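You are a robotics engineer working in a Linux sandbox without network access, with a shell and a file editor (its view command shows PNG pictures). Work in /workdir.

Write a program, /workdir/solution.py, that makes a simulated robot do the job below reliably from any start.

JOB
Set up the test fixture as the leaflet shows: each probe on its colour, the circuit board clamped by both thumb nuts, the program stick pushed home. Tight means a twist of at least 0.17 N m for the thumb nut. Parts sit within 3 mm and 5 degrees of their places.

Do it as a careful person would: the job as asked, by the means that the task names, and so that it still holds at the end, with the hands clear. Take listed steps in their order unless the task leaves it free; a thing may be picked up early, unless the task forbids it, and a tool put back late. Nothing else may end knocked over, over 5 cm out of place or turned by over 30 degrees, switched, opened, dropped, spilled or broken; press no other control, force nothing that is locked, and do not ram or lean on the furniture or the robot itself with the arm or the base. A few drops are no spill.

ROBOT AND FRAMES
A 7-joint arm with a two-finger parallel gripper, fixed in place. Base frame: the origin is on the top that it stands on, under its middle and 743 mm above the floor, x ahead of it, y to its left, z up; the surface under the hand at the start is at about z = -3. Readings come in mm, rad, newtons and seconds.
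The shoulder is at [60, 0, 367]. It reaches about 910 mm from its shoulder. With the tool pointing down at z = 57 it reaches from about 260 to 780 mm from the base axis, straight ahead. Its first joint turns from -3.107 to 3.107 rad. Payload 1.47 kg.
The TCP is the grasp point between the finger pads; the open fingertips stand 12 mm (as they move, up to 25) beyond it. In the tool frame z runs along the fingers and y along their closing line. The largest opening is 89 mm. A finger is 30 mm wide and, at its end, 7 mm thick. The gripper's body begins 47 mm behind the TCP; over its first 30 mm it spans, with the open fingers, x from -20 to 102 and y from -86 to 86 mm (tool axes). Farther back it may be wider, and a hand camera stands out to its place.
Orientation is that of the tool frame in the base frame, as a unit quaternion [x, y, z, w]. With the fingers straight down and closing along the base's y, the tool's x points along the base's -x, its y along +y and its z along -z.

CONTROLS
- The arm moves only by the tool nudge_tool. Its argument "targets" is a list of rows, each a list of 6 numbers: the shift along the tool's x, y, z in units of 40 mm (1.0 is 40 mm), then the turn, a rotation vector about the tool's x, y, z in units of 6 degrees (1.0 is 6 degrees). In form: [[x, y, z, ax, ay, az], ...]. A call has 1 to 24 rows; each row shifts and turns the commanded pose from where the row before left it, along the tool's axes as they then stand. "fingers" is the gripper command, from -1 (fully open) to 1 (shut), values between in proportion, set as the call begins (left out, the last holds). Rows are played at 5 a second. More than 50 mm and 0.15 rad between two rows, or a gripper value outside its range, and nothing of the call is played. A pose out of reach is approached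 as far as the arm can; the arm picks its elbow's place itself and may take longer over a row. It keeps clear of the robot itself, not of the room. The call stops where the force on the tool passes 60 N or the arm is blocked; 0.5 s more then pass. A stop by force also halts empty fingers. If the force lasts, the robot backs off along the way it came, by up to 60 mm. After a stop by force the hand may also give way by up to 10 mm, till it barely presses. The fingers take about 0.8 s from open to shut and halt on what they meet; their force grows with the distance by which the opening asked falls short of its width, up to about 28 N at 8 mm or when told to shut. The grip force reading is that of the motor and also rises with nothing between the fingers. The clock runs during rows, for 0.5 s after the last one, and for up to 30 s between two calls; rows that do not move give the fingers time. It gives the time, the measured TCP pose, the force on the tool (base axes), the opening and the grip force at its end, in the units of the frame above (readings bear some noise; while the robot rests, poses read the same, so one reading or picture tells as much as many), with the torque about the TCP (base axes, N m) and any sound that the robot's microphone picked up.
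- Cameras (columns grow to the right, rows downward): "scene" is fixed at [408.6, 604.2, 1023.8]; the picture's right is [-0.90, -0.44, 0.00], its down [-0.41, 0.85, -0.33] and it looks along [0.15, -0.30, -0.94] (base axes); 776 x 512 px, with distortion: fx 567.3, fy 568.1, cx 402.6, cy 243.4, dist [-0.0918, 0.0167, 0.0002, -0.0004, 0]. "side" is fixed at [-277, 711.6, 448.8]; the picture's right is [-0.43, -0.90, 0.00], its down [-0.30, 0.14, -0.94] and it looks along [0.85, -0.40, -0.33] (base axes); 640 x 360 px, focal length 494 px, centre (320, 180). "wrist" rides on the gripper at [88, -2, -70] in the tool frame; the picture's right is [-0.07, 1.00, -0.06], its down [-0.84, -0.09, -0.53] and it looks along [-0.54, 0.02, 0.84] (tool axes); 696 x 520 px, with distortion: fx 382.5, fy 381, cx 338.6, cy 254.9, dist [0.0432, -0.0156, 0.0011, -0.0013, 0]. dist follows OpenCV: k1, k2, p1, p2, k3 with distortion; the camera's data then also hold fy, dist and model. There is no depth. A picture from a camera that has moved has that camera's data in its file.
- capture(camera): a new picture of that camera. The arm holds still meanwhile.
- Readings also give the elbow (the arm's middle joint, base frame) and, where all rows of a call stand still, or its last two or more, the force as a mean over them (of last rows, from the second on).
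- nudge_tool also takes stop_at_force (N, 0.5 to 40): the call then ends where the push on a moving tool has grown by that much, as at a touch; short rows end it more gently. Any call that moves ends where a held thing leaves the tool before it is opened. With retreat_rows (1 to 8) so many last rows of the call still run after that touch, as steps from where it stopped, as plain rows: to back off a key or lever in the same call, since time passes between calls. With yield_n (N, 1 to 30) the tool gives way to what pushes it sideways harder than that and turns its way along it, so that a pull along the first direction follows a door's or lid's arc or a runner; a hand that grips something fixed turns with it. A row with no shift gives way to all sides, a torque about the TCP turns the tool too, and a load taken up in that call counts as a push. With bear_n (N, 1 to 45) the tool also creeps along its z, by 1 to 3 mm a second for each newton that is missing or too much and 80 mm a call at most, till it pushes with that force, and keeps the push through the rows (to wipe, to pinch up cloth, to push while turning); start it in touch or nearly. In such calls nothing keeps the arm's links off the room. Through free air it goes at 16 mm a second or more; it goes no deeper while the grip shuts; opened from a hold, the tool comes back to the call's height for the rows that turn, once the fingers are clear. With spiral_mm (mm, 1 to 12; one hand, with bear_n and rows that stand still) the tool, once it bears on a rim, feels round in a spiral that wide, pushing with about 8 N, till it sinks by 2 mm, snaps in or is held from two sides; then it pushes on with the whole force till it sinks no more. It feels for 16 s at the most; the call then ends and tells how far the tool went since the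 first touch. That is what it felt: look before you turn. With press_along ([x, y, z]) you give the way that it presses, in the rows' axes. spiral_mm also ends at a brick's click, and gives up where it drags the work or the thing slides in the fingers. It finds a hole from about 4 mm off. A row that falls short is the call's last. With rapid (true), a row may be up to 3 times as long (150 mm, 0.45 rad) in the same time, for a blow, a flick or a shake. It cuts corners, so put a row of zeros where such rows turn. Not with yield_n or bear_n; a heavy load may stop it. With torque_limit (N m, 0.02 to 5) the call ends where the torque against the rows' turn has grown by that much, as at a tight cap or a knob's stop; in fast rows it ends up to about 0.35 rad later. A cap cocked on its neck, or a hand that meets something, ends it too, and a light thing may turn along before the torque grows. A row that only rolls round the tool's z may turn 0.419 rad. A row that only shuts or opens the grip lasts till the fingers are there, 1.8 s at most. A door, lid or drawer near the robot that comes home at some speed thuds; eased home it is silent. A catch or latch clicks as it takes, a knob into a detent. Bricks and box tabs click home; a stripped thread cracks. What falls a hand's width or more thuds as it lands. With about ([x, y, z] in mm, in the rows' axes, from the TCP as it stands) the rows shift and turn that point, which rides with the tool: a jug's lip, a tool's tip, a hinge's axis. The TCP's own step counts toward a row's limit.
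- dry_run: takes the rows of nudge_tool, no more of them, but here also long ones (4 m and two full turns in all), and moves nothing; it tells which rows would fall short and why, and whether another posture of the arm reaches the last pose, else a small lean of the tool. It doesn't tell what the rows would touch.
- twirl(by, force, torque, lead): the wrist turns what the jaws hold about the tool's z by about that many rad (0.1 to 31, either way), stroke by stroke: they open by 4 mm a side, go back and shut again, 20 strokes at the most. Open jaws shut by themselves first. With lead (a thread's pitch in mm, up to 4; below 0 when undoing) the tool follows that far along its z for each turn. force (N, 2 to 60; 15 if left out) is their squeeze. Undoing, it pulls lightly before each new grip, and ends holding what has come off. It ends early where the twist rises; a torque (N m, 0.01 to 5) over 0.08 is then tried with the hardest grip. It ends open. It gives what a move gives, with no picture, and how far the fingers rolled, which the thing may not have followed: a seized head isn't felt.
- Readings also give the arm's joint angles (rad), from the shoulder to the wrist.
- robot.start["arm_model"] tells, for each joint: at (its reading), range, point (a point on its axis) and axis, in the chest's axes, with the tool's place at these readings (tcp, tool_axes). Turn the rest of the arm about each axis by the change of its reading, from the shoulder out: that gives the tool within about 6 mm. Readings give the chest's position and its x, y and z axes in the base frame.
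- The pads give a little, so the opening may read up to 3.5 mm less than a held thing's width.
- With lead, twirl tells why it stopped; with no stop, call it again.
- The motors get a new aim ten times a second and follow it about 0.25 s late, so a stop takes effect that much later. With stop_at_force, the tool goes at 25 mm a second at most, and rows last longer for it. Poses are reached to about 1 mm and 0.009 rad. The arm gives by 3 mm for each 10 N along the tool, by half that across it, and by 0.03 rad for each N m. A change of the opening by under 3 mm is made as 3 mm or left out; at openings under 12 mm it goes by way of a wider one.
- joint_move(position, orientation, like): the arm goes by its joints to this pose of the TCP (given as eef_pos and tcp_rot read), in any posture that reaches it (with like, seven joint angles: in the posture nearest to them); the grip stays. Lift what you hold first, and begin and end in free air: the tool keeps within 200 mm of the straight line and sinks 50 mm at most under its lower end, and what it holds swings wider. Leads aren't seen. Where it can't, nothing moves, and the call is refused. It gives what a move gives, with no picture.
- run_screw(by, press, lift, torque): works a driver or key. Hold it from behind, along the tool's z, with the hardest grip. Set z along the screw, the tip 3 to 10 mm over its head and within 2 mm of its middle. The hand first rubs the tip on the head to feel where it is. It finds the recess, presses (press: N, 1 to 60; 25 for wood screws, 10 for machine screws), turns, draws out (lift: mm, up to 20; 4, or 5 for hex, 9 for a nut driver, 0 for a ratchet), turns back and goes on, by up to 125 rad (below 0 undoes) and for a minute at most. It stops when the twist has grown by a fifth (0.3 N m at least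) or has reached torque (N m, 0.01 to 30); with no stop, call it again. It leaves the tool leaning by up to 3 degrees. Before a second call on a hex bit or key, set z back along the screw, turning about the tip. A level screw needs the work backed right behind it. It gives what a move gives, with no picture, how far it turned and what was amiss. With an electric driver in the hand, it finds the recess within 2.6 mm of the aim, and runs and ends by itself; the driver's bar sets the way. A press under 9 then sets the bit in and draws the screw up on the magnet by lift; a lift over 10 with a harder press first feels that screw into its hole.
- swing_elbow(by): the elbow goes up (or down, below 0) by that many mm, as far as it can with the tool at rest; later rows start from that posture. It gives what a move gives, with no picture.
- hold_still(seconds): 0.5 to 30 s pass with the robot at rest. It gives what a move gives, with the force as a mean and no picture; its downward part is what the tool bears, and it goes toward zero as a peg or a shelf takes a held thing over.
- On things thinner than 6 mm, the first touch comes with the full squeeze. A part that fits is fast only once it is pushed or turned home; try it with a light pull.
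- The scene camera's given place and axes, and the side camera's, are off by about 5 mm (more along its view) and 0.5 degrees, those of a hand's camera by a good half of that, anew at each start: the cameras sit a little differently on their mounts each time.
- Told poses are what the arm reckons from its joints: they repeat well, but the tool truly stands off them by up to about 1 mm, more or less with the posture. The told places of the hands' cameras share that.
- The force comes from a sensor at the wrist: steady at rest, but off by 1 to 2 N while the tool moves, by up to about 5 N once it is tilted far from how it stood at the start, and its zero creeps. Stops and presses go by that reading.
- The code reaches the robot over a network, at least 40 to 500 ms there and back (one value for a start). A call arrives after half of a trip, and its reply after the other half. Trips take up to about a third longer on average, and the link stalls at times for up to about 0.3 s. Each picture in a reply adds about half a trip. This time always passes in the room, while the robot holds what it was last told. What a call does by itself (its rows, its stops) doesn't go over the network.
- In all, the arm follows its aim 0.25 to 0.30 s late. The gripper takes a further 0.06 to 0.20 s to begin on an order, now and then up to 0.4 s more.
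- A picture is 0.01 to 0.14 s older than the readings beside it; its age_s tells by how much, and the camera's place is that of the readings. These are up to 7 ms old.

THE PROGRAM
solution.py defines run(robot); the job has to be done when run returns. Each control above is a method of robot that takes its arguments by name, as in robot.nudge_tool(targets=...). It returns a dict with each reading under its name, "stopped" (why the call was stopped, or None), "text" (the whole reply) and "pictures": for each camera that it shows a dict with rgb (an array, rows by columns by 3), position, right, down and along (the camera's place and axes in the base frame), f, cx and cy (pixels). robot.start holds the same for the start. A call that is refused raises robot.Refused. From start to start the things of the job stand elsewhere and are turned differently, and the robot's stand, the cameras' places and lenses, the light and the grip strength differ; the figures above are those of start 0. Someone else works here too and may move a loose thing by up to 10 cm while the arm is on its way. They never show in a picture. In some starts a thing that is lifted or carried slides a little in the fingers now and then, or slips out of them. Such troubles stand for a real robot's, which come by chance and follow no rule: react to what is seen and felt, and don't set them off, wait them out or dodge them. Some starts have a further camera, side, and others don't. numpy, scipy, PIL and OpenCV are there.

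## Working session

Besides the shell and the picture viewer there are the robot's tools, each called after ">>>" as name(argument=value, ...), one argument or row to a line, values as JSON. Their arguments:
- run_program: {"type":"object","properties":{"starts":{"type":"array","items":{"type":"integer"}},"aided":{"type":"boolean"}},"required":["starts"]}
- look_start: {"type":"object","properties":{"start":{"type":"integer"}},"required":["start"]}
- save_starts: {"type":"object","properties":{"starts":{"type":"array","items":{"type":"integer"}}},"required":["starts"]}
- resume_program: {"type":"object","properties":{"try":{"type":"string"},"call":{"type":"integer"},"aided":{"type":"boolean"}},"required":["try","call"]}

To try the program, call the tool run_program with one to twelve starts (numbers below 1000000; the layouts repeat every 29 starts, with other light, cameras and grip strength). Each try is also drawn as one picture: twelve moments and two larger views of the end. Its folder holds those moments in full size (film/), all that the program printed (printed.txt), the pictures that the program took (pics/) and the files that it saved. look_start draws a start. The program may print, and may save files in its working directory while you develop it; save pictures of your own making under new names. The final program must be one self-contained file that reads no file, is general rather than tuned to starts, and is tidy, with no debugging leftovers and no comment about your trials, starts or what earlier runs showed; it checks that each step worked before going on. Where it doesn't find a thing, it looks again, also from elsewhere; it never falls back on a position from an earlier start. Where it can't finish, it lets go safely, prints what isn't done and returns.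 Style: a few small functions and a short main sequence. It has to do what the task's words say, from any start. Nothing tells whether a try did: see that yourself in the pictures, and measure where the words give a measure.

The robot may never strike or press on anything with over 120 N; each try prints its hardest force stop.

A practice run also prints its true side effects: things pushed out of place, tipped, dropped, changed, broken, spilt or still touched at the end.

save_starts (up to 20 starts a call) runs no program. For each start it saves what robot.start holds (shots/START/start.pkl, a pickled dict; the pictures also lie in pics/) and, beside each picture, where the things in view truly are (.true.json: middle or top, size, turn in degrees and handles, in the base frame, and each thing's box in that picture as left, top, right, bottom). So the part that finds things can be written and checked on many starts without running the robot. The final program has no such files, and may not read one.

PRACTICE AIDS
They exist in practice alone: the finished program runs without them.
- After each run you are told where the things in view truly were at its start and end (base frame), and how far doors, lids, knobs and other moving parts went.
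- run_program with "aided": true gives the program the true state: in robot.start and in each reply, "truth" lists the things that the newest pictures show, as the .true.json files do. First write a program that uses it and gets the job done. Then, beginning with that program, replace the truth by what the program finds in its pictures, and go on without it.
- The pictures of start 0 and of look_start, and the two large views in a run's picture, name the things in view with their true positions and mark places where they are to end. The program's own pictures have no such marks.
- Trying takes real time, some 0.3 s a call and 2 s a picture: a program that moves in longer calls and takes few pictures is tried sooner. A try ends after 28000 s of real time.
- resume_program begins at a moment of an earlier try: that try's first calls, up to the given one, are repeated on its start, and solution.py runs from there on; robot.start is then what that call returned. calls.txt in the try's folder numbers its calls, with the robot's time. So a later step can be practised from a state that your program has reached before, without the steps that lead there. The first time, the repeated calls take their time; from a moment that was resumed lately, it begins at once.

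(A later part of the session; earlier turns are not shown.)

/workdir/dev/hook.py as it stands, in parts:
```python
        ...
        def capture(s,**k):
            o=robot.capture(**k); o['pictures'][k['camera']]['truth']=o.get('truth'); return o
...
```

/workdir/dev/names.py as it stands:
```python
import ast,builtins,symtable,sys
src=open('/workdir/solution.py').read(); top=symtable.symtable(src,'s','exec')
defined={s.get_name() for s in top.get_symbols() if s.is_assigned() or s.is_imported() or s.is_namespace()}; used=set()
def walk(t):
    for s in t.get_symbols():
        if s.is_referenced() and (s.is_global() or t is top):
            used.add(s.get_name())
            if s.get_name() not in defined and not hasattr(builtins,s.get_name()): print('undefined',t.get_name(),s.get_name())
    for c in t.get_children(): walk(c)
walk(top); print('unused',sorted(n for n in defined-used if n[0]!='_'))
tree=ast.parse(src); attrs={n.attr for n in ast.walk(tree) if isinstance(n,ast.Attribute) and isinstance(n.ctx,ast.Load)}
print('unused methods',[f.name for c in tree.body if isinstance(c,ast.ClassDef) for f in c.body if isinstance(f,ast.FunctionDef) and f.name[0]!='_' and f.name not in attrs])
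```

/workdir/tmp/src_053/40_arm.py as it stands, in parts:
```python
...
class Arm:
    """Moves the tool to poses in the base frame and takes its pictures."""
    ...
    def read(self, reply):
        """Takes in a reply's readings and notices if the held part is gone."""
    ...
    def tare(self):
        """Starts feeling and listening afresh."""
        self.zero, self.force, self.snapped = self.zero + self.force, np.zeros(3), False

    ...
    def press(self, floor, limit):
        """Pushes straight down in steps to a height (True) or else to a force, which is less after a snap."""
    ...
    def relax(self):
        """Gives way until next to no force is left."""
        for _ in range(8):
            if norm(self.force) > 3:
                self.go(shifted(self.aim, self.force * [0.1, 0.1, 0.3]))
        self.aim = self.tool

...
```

```bash
cd /workdir; cat src/40_arm*; cat src/65_steps*
```

```text
# ---------------------------------------------------------------- the arm

SHOULDER = np.array([60.0, 0.0, 367.0])
OPEN = 88.8
FOLDED = 3.09       # rad of the elbow, just short of its stop
LEANT_BACK = -0.6   # rad of the shoulder, beyond which the elbow stands out behind the base
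ROW_UNITS = np.array([40, 40, 40, 6, 6, 6])


class Setback(Exception):
    """A step did not work out and has to be taken again."""


class Lost(Setback):
    """A thing is not where it was thought to be."""


class Blocked(Setback):
    """The arm cannot get to a pose."""


class Jammed(Setback):
    """A part goes no further, and trying again would only force it."""


def azimuth(points):
    """The heading in which points lie from the shoulder."""
    return np.degrees(np.arctan2(points[..., 1], points[..., 0] - SHOULDER[0]))


def hand(position, heading, tilt=0.0):
    """A pose of the tool: fingers down, its camera toward `heading`, fingertips leaning that way."""
    return pose(position, heading, tilt, 180)


def polar(tool):
    """Radius, azimuth, height, heading relative to the azimuth, tilt and roll of a tool pose."""
    at = tool[:3, 3]
    heading, pitch, roll = Rotation.from_matrix(tool[:3, :3] * [1, -1, -1]).as_euler("ZYX", degrees=True)
    return np.array([norm((at - SHOULDER)[:2]), azimuth(at), at[2], wrap(heading - azimuth(at)), -pitch, roll])


def stations(start, end):
    """A few poses round the arm's base from one to another, which keep the wrist off its stops."""
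    first, change = polar(start), polar(end) - polar(start)
    tilt = max(abs(first[4]), abs(first[4] + change[4]))
    count = 1 + int(max(norm(change[[0, 2]]) / 200, abs(change[3]) / max(120 - 2 * tilt, 35), abs(change[4]) / 30))
    return [pose(carry(pose([SHOULDER[0], 0, z], around), [radius, 0, 0]), around + heading, tilt, 180 + roll)
            for radius, around, z, heading, tilt, roll in np.linspace(first, first + change, count + 1)[1:]]


def line(start, end, step):
    """Poses along the straight way from one to another, at most `step` apart."""
    change = untwist(inv(start) @ end)
    count = 1 + int(max(norm(change[:3]) / step, norm(change[3:]) / 7))
    return list(start @ twist(np.outer(np.arange(1, count + 1) / count, change)))


def strain(tools):
    """A rough cost that rises toward the limits of the arm's reach and joints, infinite beyond."""
    along = tools[..., :3, 2]
    flange = tools[..., :3, 3] - 247 * along
    outward = unit((flange - SHOULDER) * [1, 1, 0])
    wrist = flange - 76 * unit(outward - (outward * along).sum(-1, keepdims=True) * along) - SHOULDER
    span, radius = norm(wrist, axis=-1), norm((flange - SHOULDER)[..., :2], axis=-1)
    hand_slope, arm_slope = (np.arctan2((way * outward).sum(-1), -way[..., 2]) for way in (along, wrist))
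    cocked = hand_slope - arm_slope + np.arccos(np.minimum((span + 34700 / span) / 702, 1)) + 0.22     # off the forearm
    turned = np.abs(wrap(heading_of(tools) - azimuth(flange)))
    excesses = [(span - 615) / 15, (215 - radius) / 30, (turned - 135) / 20, (cocked - 1.3) / 0.1,
                (125 - lean_of(tools)) / 12]
    cost = (np.maximum(excesses, 0) ** 2).sum(0) + turned / 400
    cost = cost + 4 * np.cross(outward, along)[..., 2] ** 2 + 20 * tools[..., 2, 1] ** 2
    return np.where((span > 655) | (radius < 140) | (cocked > 1.52), np.inf, cost)


class Chain:
    """The arm's kinematics, with joint angles in radians."""

    def __init__(self, start):
        model = start["arm_model"]
        self.at, self.axes, self.points = (np.array(model[key]) for key in ("at", "axis", "point"))
        untwisted = np.array([9, 9, 1.1, 9, 1.7, 9, 9])
        self.limits = np.clip((np.array(model["range"]) + [0.055, -0.055]).T, -untwisted, untwisted)
        self.chest, self.home = pose(start["chest position"]), pose(model["tcp"])
        self.chest[:3, :3], self.home[:3, :3] = np.transpose(start["chest axes"]), np.transpose(model["tool_axes"])

    def forward(self, joints):
        """The tool's pose and the joints' places, for one posture or a stack of them."""
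        turns = (np.asarray(joints) - self.at)[..., None] * self.axes
        moves = np.tile(np.eye(4), turns.shape[:-1] + (1, 1))
        moves[..., :3, :3] = Rotation.from_rotvec(turns.reshape(-1, 3)).as_matrix().reshape(turns.shape + (3,))
        moves[..., :3, 3] = self.points - (moves[..., :3, :3] @ self.points[..., None])[..., 0]
        total, places = self.chest, []
        for index, point in enumerate(self.points):
            total = total @ moves[..., index, :, :]
            places.append(carry(total, point))
        return total @ self.home, np.stack(places, -2)

    def solve(self, target):
        """The posture for a pose with the elbow up and the forearm untwisted, or None."""
        around = azimuth(target[:3, 3])
        local = pose(heading=-around) @ target
        liked = np.array([np.radians(around), 0.4, 0, 2.2, 0, 0.3 - 1.3 * local[0, 2], -np.radians(heading_of(local))])
        weights = np.array([0.02, 0.02, 1.5, 0.02, 0.7, 0.02, 0.02])

        def misfit(joints):
            error = inv(target) @ self.forward(joints)[0]
            turn = Rotation.from_matrix(error[..., :3, :3]).as_rotvec()
            return np.concatenate([error[..., :3, 3], 300 * turn, weights * (joints - liked)], -1)

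        for bend in (0, -0.9, 0.9):
            first = np.clip(liked + bend * np.eye(7)[5], *(self.limits + [[0.01], [-0.01]]))
            found = least_squares(misfit, first, lambda at: (misfit(at + 1e-5 * np.eye(7)) - misfit(at)).T / 1e-5,
                                  bounds=self.limits, max_nfev=80, ftol=1e-4)
            if norm(found.fun[:6]) < 0.5:
                return found.x
        return None


class Arm:
    """Moves the tool to poses in the base frame and takes its pictures."""

    def __init__(self, robot):
        self.robot, self.chain = robot, Chain(robot.start)
        self.load, self.held, self.grip = None, None, 0.0       # the held part's kind, pose and width
        self.zero, self.snapped = np.zeros(3), False
        self.read(robot.start)
        self.aim = self.tool
        self.correction, self.white = np.eye(4), np.ones(3)
        self.mounts = [inv(self.tool) @ View(robot.start["pictures"]["wrist"]).told]
        self.mount = self.mounts[0]

    def read(self, reply):
        """Takes in a reply's readings and notices if the held part is gone."""
        self.reply = reply
        self.tool = twist(np.r_[reply["eef_pos"], Rotation.from_quat(reply["tcp_rot"]).as_rotvec(degrees=True)])
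        self.joints, self.width = np.array(reply["joint angles"]), reply["width"]
        self.force = np.array(reply.get("mean force", reply["wrist_force"])) - self.zero
        self.snapped |= "snap" in str(reply.get("heard"))
        if self.sprawl > 165: note("SPRAWL", self.sprawl, self.joints)  # dev
        if reply.get("heard"): note("heard", reply["heard"])
        if reply.get("stopped") and not any(s in reply["stopped"] for s in ("as much as was asked", "sank", "left the tool", "twist at")): note("STOP", reply["clock"], reply["stopped"][:120], polar(self.tool), self.joints)
        if self.load and self.width < self.grip - 2.5:
            name, self.load, self.aim = self.load.name, None, self.tool
            note("SLIP", reply["stopped"], self.tool[:3, 3])
            self.open_to(self.grip + 7)
            raise Lost(f"the {name} slipped out of the fingers")
        return reply["stopped"]

    def call(self, control, **arguments):
        """Runs one of the robot's controls and takes in its readings; returns why it stopped, if it did."""
        try:
            return self.read(getattr(self.robot, control)(**arguments))
        except self.robot.Refused as refusal:
            note("refused", control, str(refusal)[:150], polar(self.tool))
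            return f"refused: {refusal}"

    def tare(self):
        """Starts feeling and listening afresh."""
        self.zero, self.force, self.snapped = self.zero + self.force, np.zeros(3), False

    @property
    def height(self):
        return self.tool[2, 3]

    @property
    def sprawl(self):
        """How far the elbow stands out beside or behind the arm, as seen from above."""
        ahead, aside, _ = carry(inv(pose(SHOULDER, azimuth(self.tool[:3, 3]))), self.reply["elbow"])
        return np.hypot(min(ahead, 0), aside)

    @property
    def camera(self):
        """The wrist camera's true pose in the tool's frame."""
        return self.mount @ self.correction

    def look(self):
        """A picture at rest, from higher up if the arm sways here, as it may near a singular posture."""
        for _ in range(3):
            self.call("hold_still", seconds=0.5)
            picture = self.robot.capture(camera="wrist")["pictures"]["wrist"]
            view = View(picture, self.correction, self.mount, self.width, self.white)
            if norm((view.tool - self.tool)[:3, 3]) < 1.2:
                break
            note("SWAY", (view.tool - self.tool)[:3, 3], self.joints)
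            self.rise(40)
        if self.load:
            view.load = [(self.load.shape, view.tool @ self.held)]
        if len(self.mounts) < 20:
            self.mounts.append(inv(self.tool) @ view.told)
            self.mount = self.mount @ twist(np.median([untwist(inv(self.mount) @ m) for m in self.mounts], 0))
        return view

    def rows(self, path):
        return [(untwist(inv(a) @ b) / ROW_UNITS).round(6).tolist() for a, b in zip([self.aim] + path, path)]

    def follow(self, path, **options):
        """Plays a path and keeps track of the commanded pose; returns why it stopped, if it did."""
        for first in range(0, len(path), 24):
            piece = path[first:first + 24]
            stopped = self.call("nudge_tool", targets=self.rows(piece), **options)
            error = untwist(inv(piece[-1]) @ self.tool)
            if stopped or "bear_n" in options or norm(error) > 3.5:
                self.aim = self.tool
                return stopped or "fell short"
            self.aim = piece[-1] @ twist(0.25 * error)
        return None

    def go(self, target, step=30.0, **options):
        return self.follow(line(self.aim, target, step), **options)

    def rise(self, height, step=20.0, **options):
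        return self.go(shifted(self.aim, height * UP), step, **options)

    def open_to(self, width):
        command = float(np.clip(1 - 2 * width / OPEN, -1, 1))
        self.call("nudge_tool", targets=[[0.0] * 6], fingers=command)

    def press(self, floor, limit):
        """Pushes straight down in steps to a height (True) or else to a force, which is less after a snap."""
        start = self.tool
        for _ in range(40):
            if self.height < floor + 0.5 or self.force[2] > (min(limit, 12) if self.snapped else limit):
                break
            sideways = 0.2 * self.force[:2] + 0.5 * (start - self.tool)[:2, 3]
            self.go(shifted(self.aim, [*sideways, -1.3 - limit / 40]))
        return self.height < floor + 0.5

    def relax(self):
        """Gives way until next to no force is left."""
        for _ in range(8):
            if norm(self.force) > 3:
                self.go(shifted(self.aim, self.force * [0.1, 0.1, 0.3]))
        self.aim = self.tool

    def feel_round(self):
        """Feels in a small spiral for the hole under the held part."""
        self.follow([self.aim] * 4, bear_n=8, spiral_mm=2.5, press_along=(-self.aim[2, :3]).tolist())
        self.relax()

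    def twirl(self, angle):
        """Screws on the nut between the jaws by up to `angle` rad; returns how far, and whether it is tight."""
        stopped = self.call("twirl", by=min(angle, 31), lead=PITCH, torque=NUT_TORQUE, force=18) or ""
        self.aim = self.tool
        note("twirl", self.reply.get("fingers rolled"), stopped[:40])
        if "nothing" in stopped or "refused" in stopped:
            raise Lost("the thumb nut could not be turned")
        return self.reply["fingers rolled"], "rose to the torque" in stopped

    def joint_move(self, target, joints):
        stopped = self.call("joint_move", position=target[:3, 3].tolist(), like=joints.tolist(),
                            orientation=Rotation.from_matrix(target[:3, :3]).as_quat().tolist())
        if stopped or abs(self.joints - joints).max() > 0.4: note("swung", stopped, self.joints, joints)
        self.aim = target if norm(untwist(inv(target) @ self.tool)) < 2.5 and not stopped else self.tool
        return stopped

    def swing(self, target, joints):
        """Goes by the joints to a pose in free air, in legs where the wrist bends far; True if it was stopped."""
        legs = np.linspace(self.joints, joints, 2 + int(abs(joints - self.joints)[4:6].max() / 0.7))[1:-1]
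        stops = [(self.chain.forward(at)[0], at) for at in legs] + [(target, joints)]
        return any(self.joint_move(*stop) for stop in stops)

    def glide(self, target):
        """Goes straight to a pose in free air, but turns back at a touch or if the elbow swings out; True if so."""
        start = self.aim
        failed = any(self.go(stop, stop_at_force=15) or self.sprawl > 170 for stop in line(start, target, 20))
        note("glide", failed, self.sprawl, self.joints)
        if failed:
            self.go(start, 20, stop_at_force=15)
        self.call("swing_elbow", by=300)
        return failed


# ---------------------------------------------------------------- nuts and stick

def start_thread(arm, bench, goal):
    """Sets the held nut on its stud, gives it a first turn and pulls lightly; returns its pose."""
    turn, lift = 150, THREAD_START - NUT_SEAT
    wound = pose(heading=turn / 2 - polar(goal @ inv(arm.held))[3])
    start = inv(bench.fixture) @ shifted(goal, lift * UP) @ wound
    bring(arm, bench, bench.fixture @ start)
    arm.press(arm.height - 4, 5)
    arm.go(arm.aim @ pose(heading=turn))
    arm.relax()
    height = arm.height  # dev
    arm.rise(3.5, 1)
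    note("pull", arm.height - height, arm.force)
    if arm.force[2] > -2.5:
        raise Setback("the thumb nut has not caught its thread")
    arm.relax()
    bench.fixture = shifted(bench.fixture, (arm.tool @ arm.held - bench.fixture @ start)[:3, 3] * [1, 1, 0])
    return shifted(bench.fixture @ start, -PITCH * turn / 360 * UP)


def turn_nut(arm, bench, seat, gap, angle):
    """Turns the nut that stands `gap` over its seat by up to `angle` rad; returns as Arm.twirl does."""
    nut, terrain = shifted(bench.fixture @ seat, gap * UP), bench.terrain()
    tool = hand(nut[:3, 3] + grips(NUT)[0].tool[2, 3] * UP, azimuth(nut[:3, 3]))
    set_jaws(arm, terrain, NUT.width + 16)
    travel(arm, terrain, shifted(tool, 25 * UP))
    views = [arm.look()]
    seen, _ = search(NUT.shape, views, nut, [4, 4, 0, 0, 0, 0], rounds=5)
    seen, score = fit(NUT.shape, views, seen, [1, 1, 0, 0, 0, 0])
    note("nut", (seen - nut)[:3, 3], score)
    if score < 0.25:
        raise Lost("the thumb nut is not on its stud")
    tool = shifted(tool, (seen - nut)[:3, 3])
    approach(arm, shifted(tool, 15 * UP))
    approach(arm, tool)
    outcome = arm.twirl(angle)
    arm.rise(25, 8)
    with suppress(Blocked):
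        travel(arm, terrain, shifted(tool, 25 * UP))
    return outcome


def run_down(arm, bench, seat, nut):
    """Screws a nut down to the bridge but no further, since one nut alone would tip it."""
    tight = False
    for _ in range(6):
        gap = (nut.place - bench.fixture @ seat)[2, 3]
        if tight and gap > 3:
            raise Jammed("the thumb nut came tight above its seat")
        if tight or gap < 0.35:
            return
        rolled, tight = turn_nut(arm, bench, seat, gap, (gap - 0.2) / PITCH * 2 * np.pi)
        nut.place = shifted(nut.place, -PITCH * rolled / (2 * np.pi) * UP)


def tighten(arm, bench, _):
    """Tightens the nuts in turn, until one is tight and the other then gives no more."""
    other_tight = False
    for stud in STUDS[::-1] * 4:
        rolled, tight = turn_nut(arm, bench, pose([*stud, NUT_SEAT]), 0, 6)
        if tight and other_tight and rolled < 0.3:
            return True
        other_tight = tight
    raise Setback("the thumb nuts did not come tight")


def push_home(arm, bench, seat):
    """Presses on the stick's end with the shut fingertips, until it snaps in."""
    spot = (bench.fixture @ seat)[:3, 3] + (STICK.shape.body.high + fingertip(0)) * UP
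    terrain = bench.terrain()
    tools = np.array([hand(spot + 13 * UP, heading) for heading in range(0, 360, 15)])
    tool = tools[terrain.cost(tools, hand_points(0)).argmin()]
    set_jaws(arm, terrain, 0)
    travel(arm, terrain, tool)
    approach(arm, tool)
    force = 15 if arm.snapped else 45
    arm.tare()
    arm.press(spot[2] - 4, force)
    note("home", arm.tool[:3, 3] - spot, arm.force)
    arm.relax()


# ---------------------------------------------------------------- the steps

def fetch(arm, bench, step):
    """Moves a part to the step's seat, or first moves one to where that becomes possible."""
    plan = choose(arm, bench, step.kind, bench.fixture @ step.seat)
    note("==", plan.part.kind.name, plan.cost, plan.final, arm.reply["clock"])
    take(arm, bench, plan)
    if not plan.final:
        bench.shunned.append(plan.part.place @ plan.grip)       # so that no part is moved round in circles
        put_aside(arm, bench, plan.goal)
    elif step.kind is NUT:
        bench.loose.append(Part(NUT, start_thread(arm, bench, plan.goal)))
        let_go(arm)
    else:
        bring(arm, bench, plan.goal)
        part = Part(step.kind, arm.tool @ arm.held if step.kind is STICK else bench.fixture @ step.seat)
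        bench.loose.append(part)
        let_go(arm)
        inspect(arm, bench, part)


def on_guides(bench, step):
    """The part that is in line with the step's seat and how high it stands over it, or None and infinity."""
    for part in bench.loose:
        for place in inv(bench.fixture @ step.seat) @ part.place @ part.kind.turns if part.kind is step.kind else ():
            error = untwist(place)
            if norm(error[:2]) < 2.5 and norm(error[3:]) < (4 if part.kind in SLABS else 12):
                return part, error[2]
    return None, np.inf


def mount(arm, bench, step):
    """Takes a step further, from whatever state it is in; True once its part is seated."""
    part, gap = on_guides(bench, step)
    slack = 4 if step.kind is NUT else 2        # a nut's counted turns tell its height better than pictures do
    if part and (step.kind is NUT or step.kind is STICK and (gap > 2 or not arm.snapped)):
        if step.kind is NUT:
            run_down(arm, bench, step.seat, part)
        else:
            push_home(arm, bench, step.seat)
        part.place = bench.fixture @ step.seat
        inspect(arm, bench, part)
        part, gap = on_guides(bench, step)
    elif gap > slack:
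        fetch(arm, bench, step)
    if gap <= slack:
        bench.loose.remove(part)
        bench.mounted.append(step)
    return gap <= slack


def secure_pegs(arm, bench, _):
    """Puts a peg that hangs on the rack's edge into a hole, before it falls; True once there is none."""
    half = PEG_RACK.shape.body.size[:2] / 2
    hanging = [part for shape, rack in bench.furniture for part in bench.loose
               if shape is PEG_RACK.shape and part.kind in PEGS and lean_of(part.place) < 30
               and 0 < (abs(carry(inv(rack) @ part.place, 3 * UP)[:2]) - half).max() < 5.6]
    for part in hanging:
        slots = free_slots(bench, part.kind)[::-1]      # the holder first, so that the rack is not jogged
        if len(hanging) == 1:
            slots.sort(key=lambda slot: norm((slot - part.place)[:3, 3]))
        for slot in slots:
            if plan := best_plan(arm, bench, [part], [slot]):
                note("==", "secure", part.kind.name, plan.cost)
                take(arm, bench, plan)
                put_aside(arm, bench, plan.goal)
                return False
    return True


def free_hand(arm, bench):
    """Puts down what the hand holds: in a clear place (True) or, failing that, gently where it is (False)."""
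    with suppress(Setback):
        if arm.load:
            put_aside(arm, bench, parking(arm, bench))
        return True
    with suppress(Setback):
        if arm.load:
            arm.rise(-arm.height, 3, stop_at_force=4)
            let_go(arm)
    return False


def look_anew(arm, bench, step):
    """Surveys the bench again, for the fixture and for every part that is not yet mounted."""
    set_jaws(arm, bench.terrain())
    arm.rise(60)
    views = survey(arm, bench) + survey(arm, bench)
    try:
        bench.track(views)
    except Lost:
        found = find_fixture(arm)
        bench.fixture = shifted(found, (bench.fixture - found)[2, 3] * UP)
        bench.track(views)
    bench.update(views, step)


def persist(arm, bench, attempt, step=None):
    """Repeats an attempt until it is done, freeing the hand and looking anew after setbacks."""
    unsure = 0
    for _ in range(14):
        try:
            if unsure >= 3:
                look_anew(arm, bench, step)
                unsure = 0
            if attempt(arm, bench, step):
                return True
        except Setback as setback:
            print(f"Setback: {setback}")
            note("!!", setback)
            if isinstance(setback, Jammed):
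                break
            unsure += 1 if free_hand(arm, bench) and not isinstance(setback, Lost) else 3
    return False


def leaflet_order(ring_kinds):
    """The job as a list of a name, an attempt and its step."""
    steps = [Step(kind, pose([*ring, 0])) for kind in (RED, YELLOW, BLUE)
             for ring, ring_kind in zip(RINGS, ring_kinds) if ring_kind is kind]
    steps += [Step(PIN, pose([*hole, 0])) for hole in PIN_HOLES] + [Step(SLEEVE, pose([*stud, 0])) for stud in STUDS]
    steps += [Step(kind, pose(seat * UP)) for kind, seat in zip(SLABS, (PLATE_SEAT, BOARD_SEAT, BRIDGE_SEAT))]
    steps += [Step(NUT, pose([*stud, NUT_SEAT])) for stud in STUDS]
    return ([(f"fit a {step.kind.name}", mount, step) for step in steps]
            + [("tighten the thumb nuts", tighten, None),
               ("push the program stick home", mount, Step(STICK, pose([*SOCKET, 0], 90)))])


def run(robot):
    arm = Arm(robot)
    for _ in range(3):
        with suppress(Setback):
            bench, ring_kinds = explore(arm)
            break
    else:
        print("Nothing is done: the fixture was not found.")
        return
    persist(arm, bench, secure_pegs)
    todo = leaflet_order(ring_kinds)
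    while todo and persist(arm, bench, *todo[0][1:]):
        todo.pop(0)
    set_jaws(arm, bench.terrain())
    arm.rise(150)
    print("Not done: " + ", ".join(name for name, _, _ in todo) if todo else "The fixture is set up.")
```

```bash
cd /workdir; tail -60 runs/053_start1069/calls.txt | cut -c1-220; ls runs/053_start1069/film; ls runs/053_start1069/pics | tail
```

```text
779 1469.3 s hold_still
780 1469.7 s capture
781 1471.4 s nudge_tool
782 1472.9 s nudge_tool
783 1485.0 s twirl
784 1486.7 s nudge_tool
785 1487.9 s joint_move
786 1491.7 s nudge_tool
787 1493.3 s joint_move
788 1494.8 s joint_move
789 1496.1 s hold_still
790 1496.5 s capture
791 1498.0 s joint_move
792 1499.3 s hold_still
793 1499.7 s capture
794 1501.5 s nudge_tool
795 1503.8 s nudge_tool
796 1505.0 s nudge_tool
797 1506.1 s nudge_tool
798 1507.2 s nudge_tool
799 1508.3 s nudge_tool
800 1509.5 s nudge_tool
801 1510.7 s nudge_tool
802 1512.3 s nudge_tool
803 1514.2 s nudge_tool
804 1515.4 s nudge_tool
805 1516.8 s joint_move
806 1518.4 s joint_move
807 1520.2 s joint_move
808 1522.0 s joint_move
809 1524.4 s joint_move
810 1526.0 s joint_move
811 1527.5 s joint_move
812 1528.7 s joint_move
813 1530.1 s hold_still
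814 1530.5 s capture
815 1532.3 s joint_move
816 1533.6 s hold_still
817 1534.0 s capture
818 1536.1 s nudge_tool
819 1537.2 s nudge_tool
820 1538.3 s nudge_tool
821 1539.5 s nudge_tool
822 1540.6 s nudge_tool
823 1541.7 s nudge_tool
824 1542.9 s nudge_tool
825 1544.0 s nudge_tool
826 1545.2 s nudge_tool
827 1546.3 s nudge_tool
828 1547.4 s nudge_tool
829 1549.2 s nudge_tool
830 1551.7 s nudge_tool
831 1553.6 s nudge_tool
832 1555.2 s joint_move
833 1556.5 s hold_still
834 1556.9 s capture
835 1558.7 s joint_move
836 1560.0 s hold_still
837 1560.4 s capture
838 1563.4 s nudge_tool
00_0s.png
01_31s.png
02_79s.png
03_152s.png
04_246s.png
05_341s.png
06_526s.png
07_721s.png
08_889s.png
09_1098s.png
10_1383s.png
11_1564s.png
852_wrist.json
852_wrist.png
873_wrist.json
873_wrist.png
876_wrist.json
876_wrist.png
894_wrist.json
894_wrist.png
897_wrist.json
897_wrist.png
```

```bash
cd /workdir; cat src/60_work*; cat tmp/exp10.py; cat dev/resume.py; cat tmp/cfg.py; cat dev/mk.sh
```

```text
# ---------------------------------------------------------------- taking and putting

def sights(arm, terrain, tool, spot, size, ray=(0, -0.28)):
    """Two pictures with the hand turned as for its work: from off to one side, then from over it."""
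    points, views = carried_points(arm), []
    aside = [aimed(arm, tool, spot, distance + 0.4 * size, way)
             for way in (ray, (0.45, 0), (-0.45, 0)) for distance in (135, 160, 190, 230)]
    for at in sorted(aside, key=lambda at: (np.isinf(strain(at)), terrain.depth(at, points, 8) > -8))[:6]:
        with suppress(Blocked):
            views.append(look_from(arm, terrain, at))
            break
    travel(arm, terrain, shifted(tool, 25 * UP))
    return views + [arm.look()]


def set_jaws(arm, terrain, width=OPEN):
    """Raises the empty hand until its fingers have room to move, and sets their opening."""
    clear = terrain.above(arm.aim, hand_points(*np.linspace(arm.width, width, 3).round()))
    if clear[2, 3] > arm.aim[2, 3] + 3:
        arm.go(clear, 6)
    if abs(arm.width - width) > 3:
        arm.open_to(width)


def locate(kind, views, guess, others):
    """A part's exact pose near a guess, upright or flat if in doubt, and how well the pictures bear it out."""
    spin = 0 if kind.symmetry > 2 and abs(guess[2, 2]) > 0.9 else 3
    found = []
    for shift, lean in ((2, 0), (2, 4), (6, 12)):
        place, _ = search(kind.shape, views, guess, [shift, shift, shift / 2, lean, lean, spin * shift / 2],
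                          others=others, rounds=4 + lean // 4)
        place, _ = fit(kind.shape, views, place, [2, 2, 1, lean / 2, lean / 2, spin], others=others)
        found.append((place, likeness(kind, views, place, others) - 0.025 * len(found)))
        if found[-1][1] > 0.45 and lean:
            break
    return max(found, key=lambda pair: pair[1] - 0.006 * min(abs((lean_of(pair[0]) + 45) % 90 - 45), 15))


def recognise(kind, views, guess, others):
    """The pose of a loose part near a guess, even if it lies end for end or propped up, or None."""
    guesses = ways_round(kind, guess)
    for _ in range(2):
        place, score = max((locate(kind, views, way, others) for way in guesses), key=lambda pair: pair[1])
        as_guessed = max(ways_round(kind, place), key=lambda way: way[:, 2] @ guess[:, 2])
        place = right_way_round(kind, views, as_guessed, others)
        note("seen", untwist(inv(guess) @ place), score, likeness(kind, views[-1:], place, others))
        if score > (0.28 if kind in PEGS else 0.38) and not clashes(kind, place, others):
            return place
        propped = [settled(kind, views, at, others, 3) for way in guesses for at in leanings(kind, way)]
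        guesses = [max(propped, key=lambda at: likeness(kind, views, at, others))]
    return None


def look_closer(arm, bench, plan):
    """Brings a part's pose up to date from close by, with the hand turned to take it."""
    part, kind = plan.part, plan.part.kind
    centre, others, terrain = carry(part.place, kind.shape.body.centre), bench.bodies(part), bench.terrain()
    set_jaws(arm, terrain, plan.width + 30)
    views = sights(arm, terrain, part.place @ plan.grip, centre, max(kind.shape.body.size))
    place = recognise(kind, views, part.place, others)
    if place is None:
        bench.doubts.append((kind, centre))
        raise Lost(f"the {kind.name} is not where it was seen")
    if len(views[-1].outline(kind.shape, place, others)[0]) > 30 and likeness(kind, views[-1:], place, others) < 0.12:
        raise Lost(f"the {kind.name} has been moved")
    change, part.place = untwist(inv(part.place) @ place), place
    if norm(change[:3]) > 4 or norm(change[3:]) > 12:
        raise Setback(f"the {kind.name} lies otherwise than planned for")


def take(arm, bench, plan):
    """Grips a part and lifts it clear, unless something heavy comes along."""
    look_closer(arm, bench, plan)
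    part, tool = plan.part, plan.part.place @ plan.grip
    bench.shunned.append(tool)
    arm.open_to(plan.opening)
    arm.tare()
    approach(arm, tool)
    arm.relax()
    if abs(part.place[2, 2]) < 0.7 and not arm.press(arm.height - 3.5, 1.5):      # as deep a grip as the floor allows
        arm.go(shifted(arm.tool, 0.8 * UP))
    note("deeper", (arm.tool - tool)[:3, 3])
    arm.open_to(0)
    note("grip", arm.width, arm.force)
    held = twist(untwist(inv(arm.tool) @ tool) * [1, 0, 1, 0, 1, 0]) @ inv(plan.grip)
    gripped = -3.5 < arm.width - plan.width < 2
    if gripped:
        arm.rise(16, 4, stop_at_force=20)
    if not gripped or arm.reply["stopped"] or -arm.force[2] > (5.5 if part.kind in SLABS else 2.5):
        note("lift", arm.width, arm.force, arm.reply["stopped"])
        if arm.width > plan.width - 3.5:
            arm.go(tool, 2, stop_at_force=8)
        arm.open_to(plan.opening)
        raise Setback(f"the {part.kind.name} did not come up freely")
    note("weight", arm.force[2])
    bench.shunned.pop()
    bench.loose.remove(part)
    arm.load, arm.held, arm.grip, bench.vacated = part.kind, held, arm.width, part.place


def check_hold(arm, view):
    """Finds how the held part sits now: its weight may have drawn it down or round in the fingers."""
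    shape, expected, views = arm.load.shape, view.tool @ arm.held, [view.bare()]
    level = pose(heading=heading_of(view.tool))
    place, score = fit(shape, views, expected, [0.2, 0.2, 0.2, 0.2, 0.4, 0.2], level)
    slid, _ = search(shape, views, expected, [0, 0.2, 4, 0.2, 6, 0.2], level, rounds=6)
    slid, slid_score = fit(shape, views, slid, [0.2, 0.2, 1, 0.2, 3, 0.2], level)
    note("hold", (inv(view.tool) @ (place - expected))[:3, 3], untwist(inv(expected) @ place)[3:], score,
         (inv(view.tool) @ (slid - expected))[:3, 3], untwist(inv(expected) @ slid)[3:], slid_score)
    unlikely = 0.06 + 0.002 * (slid - expected)[2, 3] ** 2
    arm.held = inv(view.tool) @ (slid if slid_score > max(score + unlikely, 0.25) else place)


def lower(arm, tool, short=0.0):
    """Lowers the held part over its guides, to `short` over a pose, feeling for them if it is held up."""
    kind, floor = arm.load, tool[2, 3] + short
    approach(arm, shifted(tool, (max(kind.entry, short) + 2) * UP))
    arm.tare()
    for _ in range(4):
        free = arm.press(floor - 6, 16) if kind is STICK else arm.press(max(arm.height - 7, floor), 8)
        note("press", (arm.tool - tool)[:3, 3], arm.force)
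        if free and arm.height > floor + 0.5:
            arm.rise(floor - arm.height - 1.5 * (not short), 1.8, stop_at_force=8)
            note("down", (arm.tool - tool)[:3, 3], arm.force)
        arm.relax()
        if arm.height < floor + (8 if kind is STICK else 1.8):
            return
        if not free:
            arm.feel_round()
            note("spiral", (arm.tool - tool)[:3, 3])
    if arm.height > floor + min(kind.entry / 2, 6):
        raise Setback(f"the {kind.name} did not go in")


def let_go(arm):
    arm.load = None
    arm.open_to(arm.grip + GAPS[-1][0])


def put_aside(arm, bench, goal):
    """Sets the held part down on the mat or in a slot."""
    kind = arm.load
    travel(arm, bench.terrain(), goal @ inv(arm.held))
    check_hold(arm, arm.look())
    tool = goal @ inv(arm.held)
    if kind in PEGS + (STICK,) and lean_of(goal) < 10:
        lower(arm, tool)
    else:
        arm.go(shifted(tool, -1.5 * UP), 1.5, stop_at_force=4)
    let_go(arm)
    bench.loose.append(Part(kind, goal))
    if kind is BRIDGE:      # the fingers may be under its bar
        arm.go(shifted(arm.aim @ pose(-22 * UP), UP), 4, stop_at_force=6)


def bring(arm, bench, goal):
    """Carries the held part over its place on the fixture and lowers it there."""
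    kind, seat = arm.load, inv(bench.fixture) @ goal
    tool = goal @ inv(arm.held)
    beside = (0.5 * np.sign(tool[:3, 1] @ bench.fixture[:3, 1]), -0.1) if kind in SLABS else (0, -0.2)
    views = sights(arm, bench.terrain(), tool, carry(bench.fixture, [0, -15, 0]), 130, beside)
    check_hold(arm, views[-1])
    bench.track(views)
    tool = bench.fixture @ seat @ inv(arm.held)
    (cost,), (short,) = placings(tool[None], bench.terrain(), arm.grip, kind.drop)
    note("place", cost, short)
    if np.isinf(cost):
        raise Setback(f"the {kind.name} has shifted too far in the fingers")
    lower(arm, tool, short)


def inspect(arm, bench, part):
    """Draws the hand back from a part on the fixture and sees where the part now is."""
    terrain, tool, expected = bench.terrain(), arm.tool, part.place
    set_jaws(arm, terrain)
    views = sights(arm, terrain, tool, expected[:3, 3], max(part.kind.shape.body.size))
    part.place, score = locate(part.kind, views, expected, bench.bodies(part))
    note("inspect", untwist(inv(expected) @ part.place), score)
    if score < 0.25:
        raise Lost(f"the {part.kind.name} is not in its place")
    if norm((part.place - expected)[:2, 3]) > 1:
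        bench.track(views)



def run(robot):
    def show(s): 
        print({k:s.get(k) for k in ('clock','eef_pos','tcp_rot','joint angles','width','wrist_force','mean force','stopped')},[(t['centre'],t['tilt']) for t in s.get('truth',[]) if 'pin' in str(t)][:1])
    show(robot.start)
    arm=Arm.__new__(Arm); arm.robot=robot; arm.zero=np.zeros(3); arm.load=None; arm.snapped=False; arm.read(robot.start); arm.aim=arm.tool
    show(robot.capture(camera='wrist'))
    arm.open_to(0); show(arm.reply); show(robot.capture(camera='wrist'))
    print(arm.rise(16,4,stop_at_force=20)); show(arm.reply)
    show(robot.hold_still(seconds=1)); show(robot.capture(camera='wrist'))

def run(robot):
    arm,bench=_restore(robot,_pk.load(open(f'/workdir/runs/{_FROM}/states.pkl','rb'))[_STATE])
    todo=leaflet_order([RED,YELLOW,BLUE]*2)[_FIRST:_LAST]
    try:
        while todo and persist(arm,bench,*todo[0][1:]): todo.pop(0)
    except SystemExit: pass
    print([t[0] for t in todo])
_FROM,_STATE,_FIRST,_LAST='037_start21',3,12,13
_SEED,_DROPS,_SPAN,_LOOKS=0,{},(0,1),2
cd /workdir; cat src/[1-6]*.py $@ dev/hook.py > solution.py; python -m py_compile solution.py && python dev/names.py
```

```bash
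cd /workdir; grep -n -E "STOP|heard|home|press" runs/052_start63/log.txt | tail -12; for d in runs/0[3-5]*; do if [ -f $d/log.txt ]; then grep -H -E "^.*home" $d/log.txt; fi; done | cut -c1-200 | tail -70; cat dev/hook.py
```

```text
8:[60] == blue probe 1.72 True 369.30 | seen (0.4 0.6 0 0 0 0) 0.60 0.51 | deeper (0.1 -0.2 0.3) | grip 12.00 (-0.1 0 0.1) | weight -0.29 | hold (-0.1 0.2 0) (0 -0.1 0) 0.46 (0 0.2 0) (0.2 -1.2 0.5) 0.46 | fixture (-0.2 -0.7 -0.3 0.1) 0.63 | place 2.46 0.00 | press (-0.2 0.1 5) (0 -0.1 -0.1) | down (-0.5 -0.2 0) (-1.3 -1.2 4.5) | inspect (-0.1 0 0.4 0 0 0) 0.54
9:[66] == blue probe 3.29 True 418.60 | seen (0.3 -0.5 0.3 0 0 0) 0.61 0.50 | deeper (-0.1 0.1 0.5) | grip 11.60 (0.2 -0.1 0.1) | weight -0.47 | hold (0.2 -0.1 0.1) (0 -0.1 0) 0.39 (0.5 0 -0.9) (0.8 -2.9 -0.2) 0.40 | fixture (-0.8 -0.5 0.5 0) 0.68 | place 0.76 0.00 | press (0 -0.1 6.1) (0.1 0 0) | down (0.1 0.2 -0.1) (-0.1 -0.5 2.4) | inspect (0 0.3 0.4 0 0 0) 0.62
10:[72] == locating pin 4.11 True 461.90 | seen (0.9 0.4 -1 0 0 0) 0.50 0.41 | deeper (0.2 0.1 0.1) | grip 12.00 (0.2 0 0.1) | weight -0.33 | hold (-0.1 0 -0.1) (0 -0.1 0) 0.43 (0 0.1 -0.5) (0.3 -0.7 -0.2) 0.46 | fixture (0.5 0.9 -0.7 0) 0.61 | place 2.40 0.00 | press (0 0.1 6.5) (-0.2 -0.6 0.2) | down (0.1 -0.2 0.3) (-2.3 -1.7 4.9) | inspect (-0.2 -0.6 -0.3 0 0 0) 0.57
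11:[78] == locating pin 6.95 True 512.60 | seen (1.3 0.9 0.2 0 0 0) 0.43 0.47 | deeper (0.6 -0.3 -0.1) | grip 12.00 (0.2 0.4 0.2) | weight -0.43 | hold (-0.1 0 -0.1) (0 0.1 0) 0.43 (-0.1 0.1 -0.3) (0.9 -0.9 0) 0.44 | fixture (0.4 0.4 0.2 0) 0.65 | place 4.93 3.40 | press (0.5 0.1 6.5) (-0.5 2.4 0) | down (0.3 0.1 3.7) (-0.3 1.3 0.7) | inspect (-0.7 -0.1 -0.2 0 0 0) 0.45
12:[84] == spacer sleeve 1.18 True 567.30 | seen (0.1 0.2 -0.2 0 0 0) 0.75 0.69 | deeper (-0.1 0.7 0.3) | grip 17.60 (0.2 0 0.2) | weight -0.13 | hold (-0.1 0.1 -0.1) (0 -0.3 0) 0.40 (-0.1 0.1 -0.3) (0.2 -1.9 0.1) 0.40 | fixture (-0.1 -0.3 0 0) 0.62 | place 0.72 0.00 | press (-0.5 0.8 51.3) (-0.2 0.2 0.4) | down (0.7 0.8 -0.2) (-1.9 -0.8 4.8) | inspect (-0.6 -0.3 0 0 0 0) 0.66
18:[98] == spacer sleeve 18.80 True 783.00 | seen (-0.3 0.7 -0.4 0.6 0 0) 0.55 0.53 | deeper (-0.4 -0.2 -1) | grip 16.80 (0.2 0.1 1.2) | weight -0.05 | hold (0.1 0.1 0) (0 0 0) 0.70 (1.9 0.3 -1.5) (0.1 1.4 -0.6) 0.71 | fixture (-1.1 -1.6 0.2 0) 0.65 | place 9.13 9.28 | press (0.5 0 51.2) (0.3 -0.4 0.1) | down (0.5 -0.5 9.7) (0.2 0 0) | inspect (-0.2 0.4 -0.4 0 0 0) 0.74
19:[104] == carrier plate 0.98 True 858.30 | seen (0.1 0.4 -0.1 0 0 0) 0.80 0.80 | deeper (0.4 0.1 -0.3) | grip 55.60 (0 -0.1 0.3) | weight -0.83 | hold (-0.2 0.1 -0.1) (0.1 0 -0.3) 0.69 (-0.2 0.1 -0.1) (0.2 0 -0.3) 0.69 | fixture (0.7 1 0.2 0) 0.71 | place 0.74 0.00 | press (0.3 0.1 37.5) (0.2 -0.3 0.1) | down (-0.2 -0.1 -0.5) (-0.6 -0.4 4.1) | inspect (0.8 0.3 -0.5 0 0 0.1) 0.72
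20:[110] == circuit board 3.15 True 910.90 | seen (0.1 0.1 -1 0 0 0.3) 0.57 0.57 | deeper (0.1 -0.3 0.6) | grip 51.60 (-0.1 -0.1 0.1) | weight -0.73 | hold (-0.3 -0.1 0) (0.2 -0.6 0.2) 0.59 (-0.2 -0.2 0) (0.4 -0.6 0.1) 0.59 | fixture (0.3 0.5 -0.7 -0.1) 0.65 | place 2.98 3.69 | press (0.1 0 4.2) (0.3 0 0.8) | down (0.1 0 4.2) (0.5 0.3 1.1) | inspect (-0.8 0.1 -0.2 0 0 0.1) 0.66
21:[116] == clamp bridge 0.04 True 951.00 | seen (0.2 0.2 -0.2 0 0 0) 0.60 0.60 | deeper (0.3 0.2 0.4) | grip 23.70 (-0.1 0 0.7) | weight -0.85 | hold (0.1 0.1 0.1) (0 0 -0.1) 0.63 (0 -0.1 0.7) (-0.4 0.2 -0.3) 0.66 | fixture (0.1 -0.2 -0.1 0.1) 0.64 | place 0.03 0.00 | press (-0.4 -0.5 14.9) (-0.1 0.3 -0.1) | down (0.8 -0.4 7.4) (0 0.1 -0.1) | press (0.7 0 0.7) (-3.6 -0.1 9.7) | down (0.8 0 0.5) (-6.4 -1.4 14.7) | inspect (0.5 0.6 0.1 0 0 -0.1) 0.65
22:[122] == thumb nut 0.20 True 1004.90 | seen (0.4 -0.4 0 0 0 0) 0.59 0.55 | deeper (0.2 0.2 0) | grip 25.60 (0.2 -0.3 0.2) | weight -0.22 | hold (-0.3 0.1 -0.2) (-0.2 0.6 0) 0.64 (-0.1 0.1 -0.2) (-0.3 1.2 -0.1) 0.65 | fixture (-0.3 0.2 0.2 0) 0.61 | place 0.19 0.00 | press (-0.3 0 -0.1) (-1 0.9 -0.1) | pull 0.20 (4.5 -0.2 -5.2) | nut (0.7 0.8 0) 0.54 | twirl 19.02  | nut (0.8 1.5 0) 0.50 | twirl 14.56  | inspect (-1.1 -0.1 0.2 0 0 0) 0.47 | fixture (-0.3 0 -0.2 0) 0.64
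24:[133] == thumb nut 0.21 True 1227.20 | seen (-0.7 0.7 0 0 0 0) 0.59 0.58 | deeper (0.1 0.4 -0.3) | grip 25.60 (-0.1 0.1 0.4) | weight 0.10 | hold (-0.1 0 0) (0.5 -0.2 0) 0.62 (-0.1 0.1 0) (1.1 -0.4 -0.2) 0.62 | fixture (-0.8 0 0 0.2) 0.63 | place 0.89 0.00 | press (-0.7 -0.1 0.2) (-2.3 1.3 -0.6) | pull 0.10 (3.4 0.6 -7.4) | nut (0 0 0) 0.57 | twirl 19.20  | nut (0.2 0.4 0) 0.51 | twirl 14.38  | inspect (3.7 -2.5 -0.4 0 0 0) 0.55 | fixture (3.7 -0.7 -0.1 -1.4) 0.65 | nut (0.3 0 0) 0.52 | twirl 1.85 the twist at the wrist rose to the torqu | nut (0.2 0.6 0) 0.46 | twirl 0.65 the twist at the wrist rose to the torqu | nut (0.3 0.3 0) 0.52 | twirl 0.00 the twist at the wrist rose to the torqu
25:[144] == program stick 13.25 True 1490.50 | seen (0.8 0.4 0.5 -0.1 0 0) 0.53 0.50 | deeper (0.1 0.1 -1.7) | grip 20.00 (0.3 0 0.4) | weight -0.14 | hold (0 -0.1 0.1) (0 -0.3 0) 0.56 (-0.4 0.3 0.1) (-0.2 0.7 0.2) 0.54 | fixture (-1.1 0.5 0.8 0.3) 0.60 | place 6.05 0.00 | press (-0.7 0.8 6.5) (-3.2 1.2 16.3) | inspect (-0.5 0 -1.7 0 0 0.7) 0.61 | heard snap | STOP 1573.90 stopped in row 1: the force on the tool passed its limit at 60 N (the readings are from after the stop); the commanded p (401.8 31.7 91.4 -1.7 -0.1 0.1) (0.6 0.3 0 2.5 0 0.4 0) | home (0 0 1.6) (-4.1 -2.6 13.4) | inspect (-0.7 -1.7 -1.2 0 0 1.4) 0.57 | fixture (0.7 -0.5 -0.4 -0.1) 0.52
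runs/039_start63/log.txt:[139] == program stick 13.22 True 1513.70 | seen (0.6 0.4 0.2 0.3 2.1 1.5) 0.54 0.52 | deeper (0.5 0.1 -1) | grip 20.00 (-0.2 -0.3 -0.3) | weight -0.33 | hold (0.1 0.2 0.1) (-
runs/039_start67/log.txt:[132] == program stick 11.49 True 1522.70 | refused joint_move it found no way there; nothing moved (366.9 -2.6 76.3 10.3 42.9 9.6) | swung refused: it found no way there; not
runs/052_start63/log.txt:[144] == program stick 13.25 True 1490.50 | seen (0.8 0.4 0.5 -0.1 0 0) 0.53 0.50 | deeper (0.1 0.1 -1.7) | grip 20.00 (0.3 0 0.4) | weight -0.14 | hold (0 -0.1 0.1) (0 -0.3 0

# ---- development hooks
import pickle as _pk, time as _tm
np.set_printoptions(precision=2,suppress=True,linewidth=200)
_LOG=[]
_vi=View.__init__
def _vinit(self,picture,correction=np.eye(4),mount=None,width=0.0,white=(1,1,1)):
    _vi(self,picture,correction,mount,width,white); self.n=len(_LOG)
    import sys; f=sys._getframe(1); names=[]
    while f and len(names)<4: names.append(f.f_code.co_name); f=f.f_back
    _LOG.append(dict(pic=picture,correction=correction,mount=mount,width=width,white=white,tag='<'.join(n for n in names[1:] if n[0] not in '<_')))
View.__init__=_vinit
_run=run
def run(robot):
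    t=_tm.time(); c=_tm.process_time()
    class Tap:
        def __getattr__(s,k): return getattr(robot,k)
        def capture(s,**k):
            o=robot.capture(**k); o['pictures'][k['camera']]['truth']=o.get('truth'); return o
    try: _run(Tap())
    finally:
        _pk.dump(_LOG,open('shots.pkl','wb')); _pk.dump(_S,open('states.pkl','wb')); print('real',round(_tm.time()-t),'cpu',round(_tm.process_time()-c),'MB',__import__('resource').getrusage(0).ru_maxrss//1024)
_OUT=open('log.txt','w')
def note(*a):
    f=lambda x: '%.2f'%x if isinstance(x,(float,np.floating)) else '('+' '.join('%g'%(round(float(v),1)+0) for v in x)+')' if isinstance(x,np.ndarray) else str(x)
    print(('\n[%d]'%len(_LOG) if a[0] in ('==','!!') else ' |'),*map(f,a),file=_OUT,flush=True,end='')
_KN={k.name:k for k in [*KIT,PEG_RACK,HOLDER]}
def _state(arm,b):
    return dict(F=b.fixture,frame=b.chart.frame,loose=[(p.kind.name,p.place) for p in b.loose],mounted=[(k.name,s) for k,s in b.mounted],furn=[p for _,p in b.furniture],leaf=b.leaflets,
        arm={k:getattr(arm,k) for k in ('aim','held','correction','white','mounts','mount')},load=arm.load and arm.load.name,clock=arm.reply['clock'],chain=arm.chain.__dict__)
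def _restore(robot,d):
    b=Bench(d['frame'],1); b.fixture=d['F']; b.loose=[Part(_KN[n],p) for n,p in d['loose']]; b.mounted=[(_KN[n],p) for n,p in d['mounted']]
    b.furniture=list(zip([MAT_SLAB,RESTS,PEG_RACK.shape,HOLDER.shape],d['furn'] if 'clutter' not in d else [d['frame']@pose([0,-63,0])]*2+d['furn'][1:])); b.leaflets=d['leaf']
    arm=Arm.__new__(Arm); arm.robot=robot; arm.zero=np.zeros(3); arm.chain=Chain.__new__(Chain); arm.chain.__dict__=d['chain']; arm.__dict__.update(d['arm']); arm.load=_KN.get(d['load'])
    u=np.array([9,9,1.1,9,1.7,9,9]); arm.chain.limits=np.clip(arm.chain.limits,-u,u); arm.grip=0; arm.snapped=False
    if robot: arm.read(robot.start)
    return arm,b
_S=[]
_persist=persist
def persist(arm,bench,*a):
    _S.append(_state(arm,bench)); return _persist(arm,bench,*a)
```

```bash
cd /workdir; for d in runs/0[0-5]*; do if [ -f $d/log.txt ]; then grep -H -E "STOP" $d/log.txt; fi; done | grep -v -i "short\|reach" | cut -c1-260 | tail -50
```

```text
runs/027_start27/log.txt: | STOP 3.40 the force on the tool passed its limit at 107 N (the readings are from after the stop); the commanded pose is now the me (480.3 -20.7 245.2 -126.4 5.6 4.3) (1 0.6 -1.4 2.1 0.6 1 1.8) | swung the force on the tool passed it
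runs/052_start63/log.txt:[144] == program stick 13.25 True 1490.50 | seen (0.8 0.4 0.5 -0.1 0 0) 0.53 0.50 | deeper (0.1 0.1 -1.7) | grip 20.00 (0.3 0 0.4) | weight -0.14 | hold (0 -0.1 0.1) (0 -0.3 0) 0.56 (-0.4 0.3 0.1) (-0.2 0.7 0.2) 0.54 | fixture (-1.1 0.
```

```bash
cd /workdir; for d in runs/0[3-5]*; do if [ -f $d/log.txt ]; then grep  -E "\| home" $d/log.txt | sed -E 's/.*\| place [^|]*//' | sed "s|^|$(basename $d) |" | cut -c1-330; fi; done
```

```text
039_start63 | press (-0.5 0.6 5.5) (-3.1 0.2 20.2) | inspect (-0.6 -0.3 -1.1 0 0 -1.9) 0.61 | heard snap | home (-0.9 0.6 2) (-2.9 -1.1 17.1) | inspect (-1.6 -2.7 -2.5 0 0 0.4) 0.55 | fixture (0.5 -1.3 -0.3 0) 0.50
039_start67 | press (0.4 0.3 7.4) (-3.8 -1.8 20.3) | inspect (-1.6 0.1 0.9 -3.5 8.1 1.8) 0.54 | fixture (0 0.4 0.1 0) 0.52 | heard snap | home (-0.6 -0.9 3.9) (-6.4 -1.9 17) | inspect (-1.8 0.6 -0.8 0 0 -1.9) 0.44 | fixture (-0.1 -1.5 -0.1 0.2) 0.51
052_start63 | press (-0.7 0.8 6.5) (-3.2 1.2 16.3) | inspect (-0.5 0 -1.7 0 0 0.7) 0.61 | heard snap | STOP 1573.90 stopped in row 1: the force on the tool passed its limit at 60 N (the readings are from after the stop); the commanded p (401.8 31.7 91.4 -1.7 -0.1 0.1) (0.6 0.3 0 2.5 0 0.4 0) | home (0 0 1.6) (-4.1 -2.6 13.4) | i
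```

```bash
cd /workdir; cat > tmp/exp11.py <<'EOF'

def run(robot):
    def show(s): 
        print({k:s.get(k) for k in ('clock','eef_pos','wrist_force','mean force','heard','stopped')},[(t['centre'],t['tilt']) for t in s.get('truth',[]) if 'stick' in str(t.get('name'))][:1])
    show(robot.start)
    print(robot.start['text'])
    arm=Arm.__new__(Arm); arm.robot=robot; arm.zero=np.zeros(3); arm.load=None; arm.snapped=False; arm.read(robot.start); arm.aim=arm.tool
    show(robot.capture(camera='wrist'))
EOF
sh dev/mk.sh tmp/exp11.py; sed -n 790,838p runs/053_start1069/calls.txt | tr '\n' ';'
```

```text
unused []
unused methods []
790 1496.5 s capture;791 1498.0 s joint_move;792 1499.3 s hold_still;793 1499.7 s capture;794 1501.5 s nudge_tool;795 1503.8 s nudge_tool;796 1505.0 s nudge_tool;797 1506.1 s nudge_tool;798 1507.2 s nudge_tool;799 1508.3 s nudge_tool;800 1509.5 s nudge_tool;801 1510.7 s nudge_tool;802 1512.3 s nudge_tool;803 1514.2 s nudge_tool;804 1515.4 s nudge_tool;805 1516.8 s joint_move;806 1518.4 s joint_move;807 1520.2 s joint_move;808 1522.0 s joint_move;809 1524.4 s joint_move;810 1526.0 s joint_move;811 1527.5 s joint_move;812 1528.7 s joint_move;813 1530.1 s hold_still;814 1530.5 s capture;815 1532.3 s joint_move;816 1533.6 s hold_still;817 1534.0 s capture;818 1536.1 s nudge_tool;819 1537.2 s nudge_tool;820 1538.3 s nudge_tool;821 1539.5 s nudge_tool;822 1540.6 s nudge_tool;823 1541.7 s nudge_tool;824 1542.9 s nudge_tool;825 1544.0 s nudge_tool;826 1545.2 s nudge_tool;827 1546.3 s nudge_tool;828 1547.4 s nudge_tool;829 1549.2 s nudge_tool;830 1551.7 s nudge_tool;831 1553.6 s nudge_tool;832 1555.2 s joint_move;833 1556.5 s hold_still;834 1556.9 s capture;835 1558.7 s joint_move;836 1560.0 s hold_still;837 1560.4 s capture;838 1563.4 s nudge_tool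;
```

```bash
cd /workdir; cat > tmp/exp11.py <<'EOF'

def run(robot):
    def show(s): 
        print({k:s.get(k) for k in ('clock','eef_pos','wrist_force','mean force','moment','width','heard','stopped')},[(t['centre'],t['tilt']) for t in s.get('truth',[]) if 'stick' in str(t.get('name'))][:1])
    show(robot.start)
    arm=Arm.__new__(Arm); arm.robot=robot; arm.zero=np.zeros(3); arm.load=None; arm.snapped=False; arm.read(robot.start); arm.aim=arm.tool
    rd=arm.read
    def read(r): show(r); return rd(r)
    arm.read=read
    arm.tare()
    arm.press(arm.height-17,45)
    print('relax')
    arm.relax()
EOF
sh dev/mk.sh tmp/exp11.py; grep -n "def approach" -A16 src/5*
```

```text
unused []
unused methods []
```

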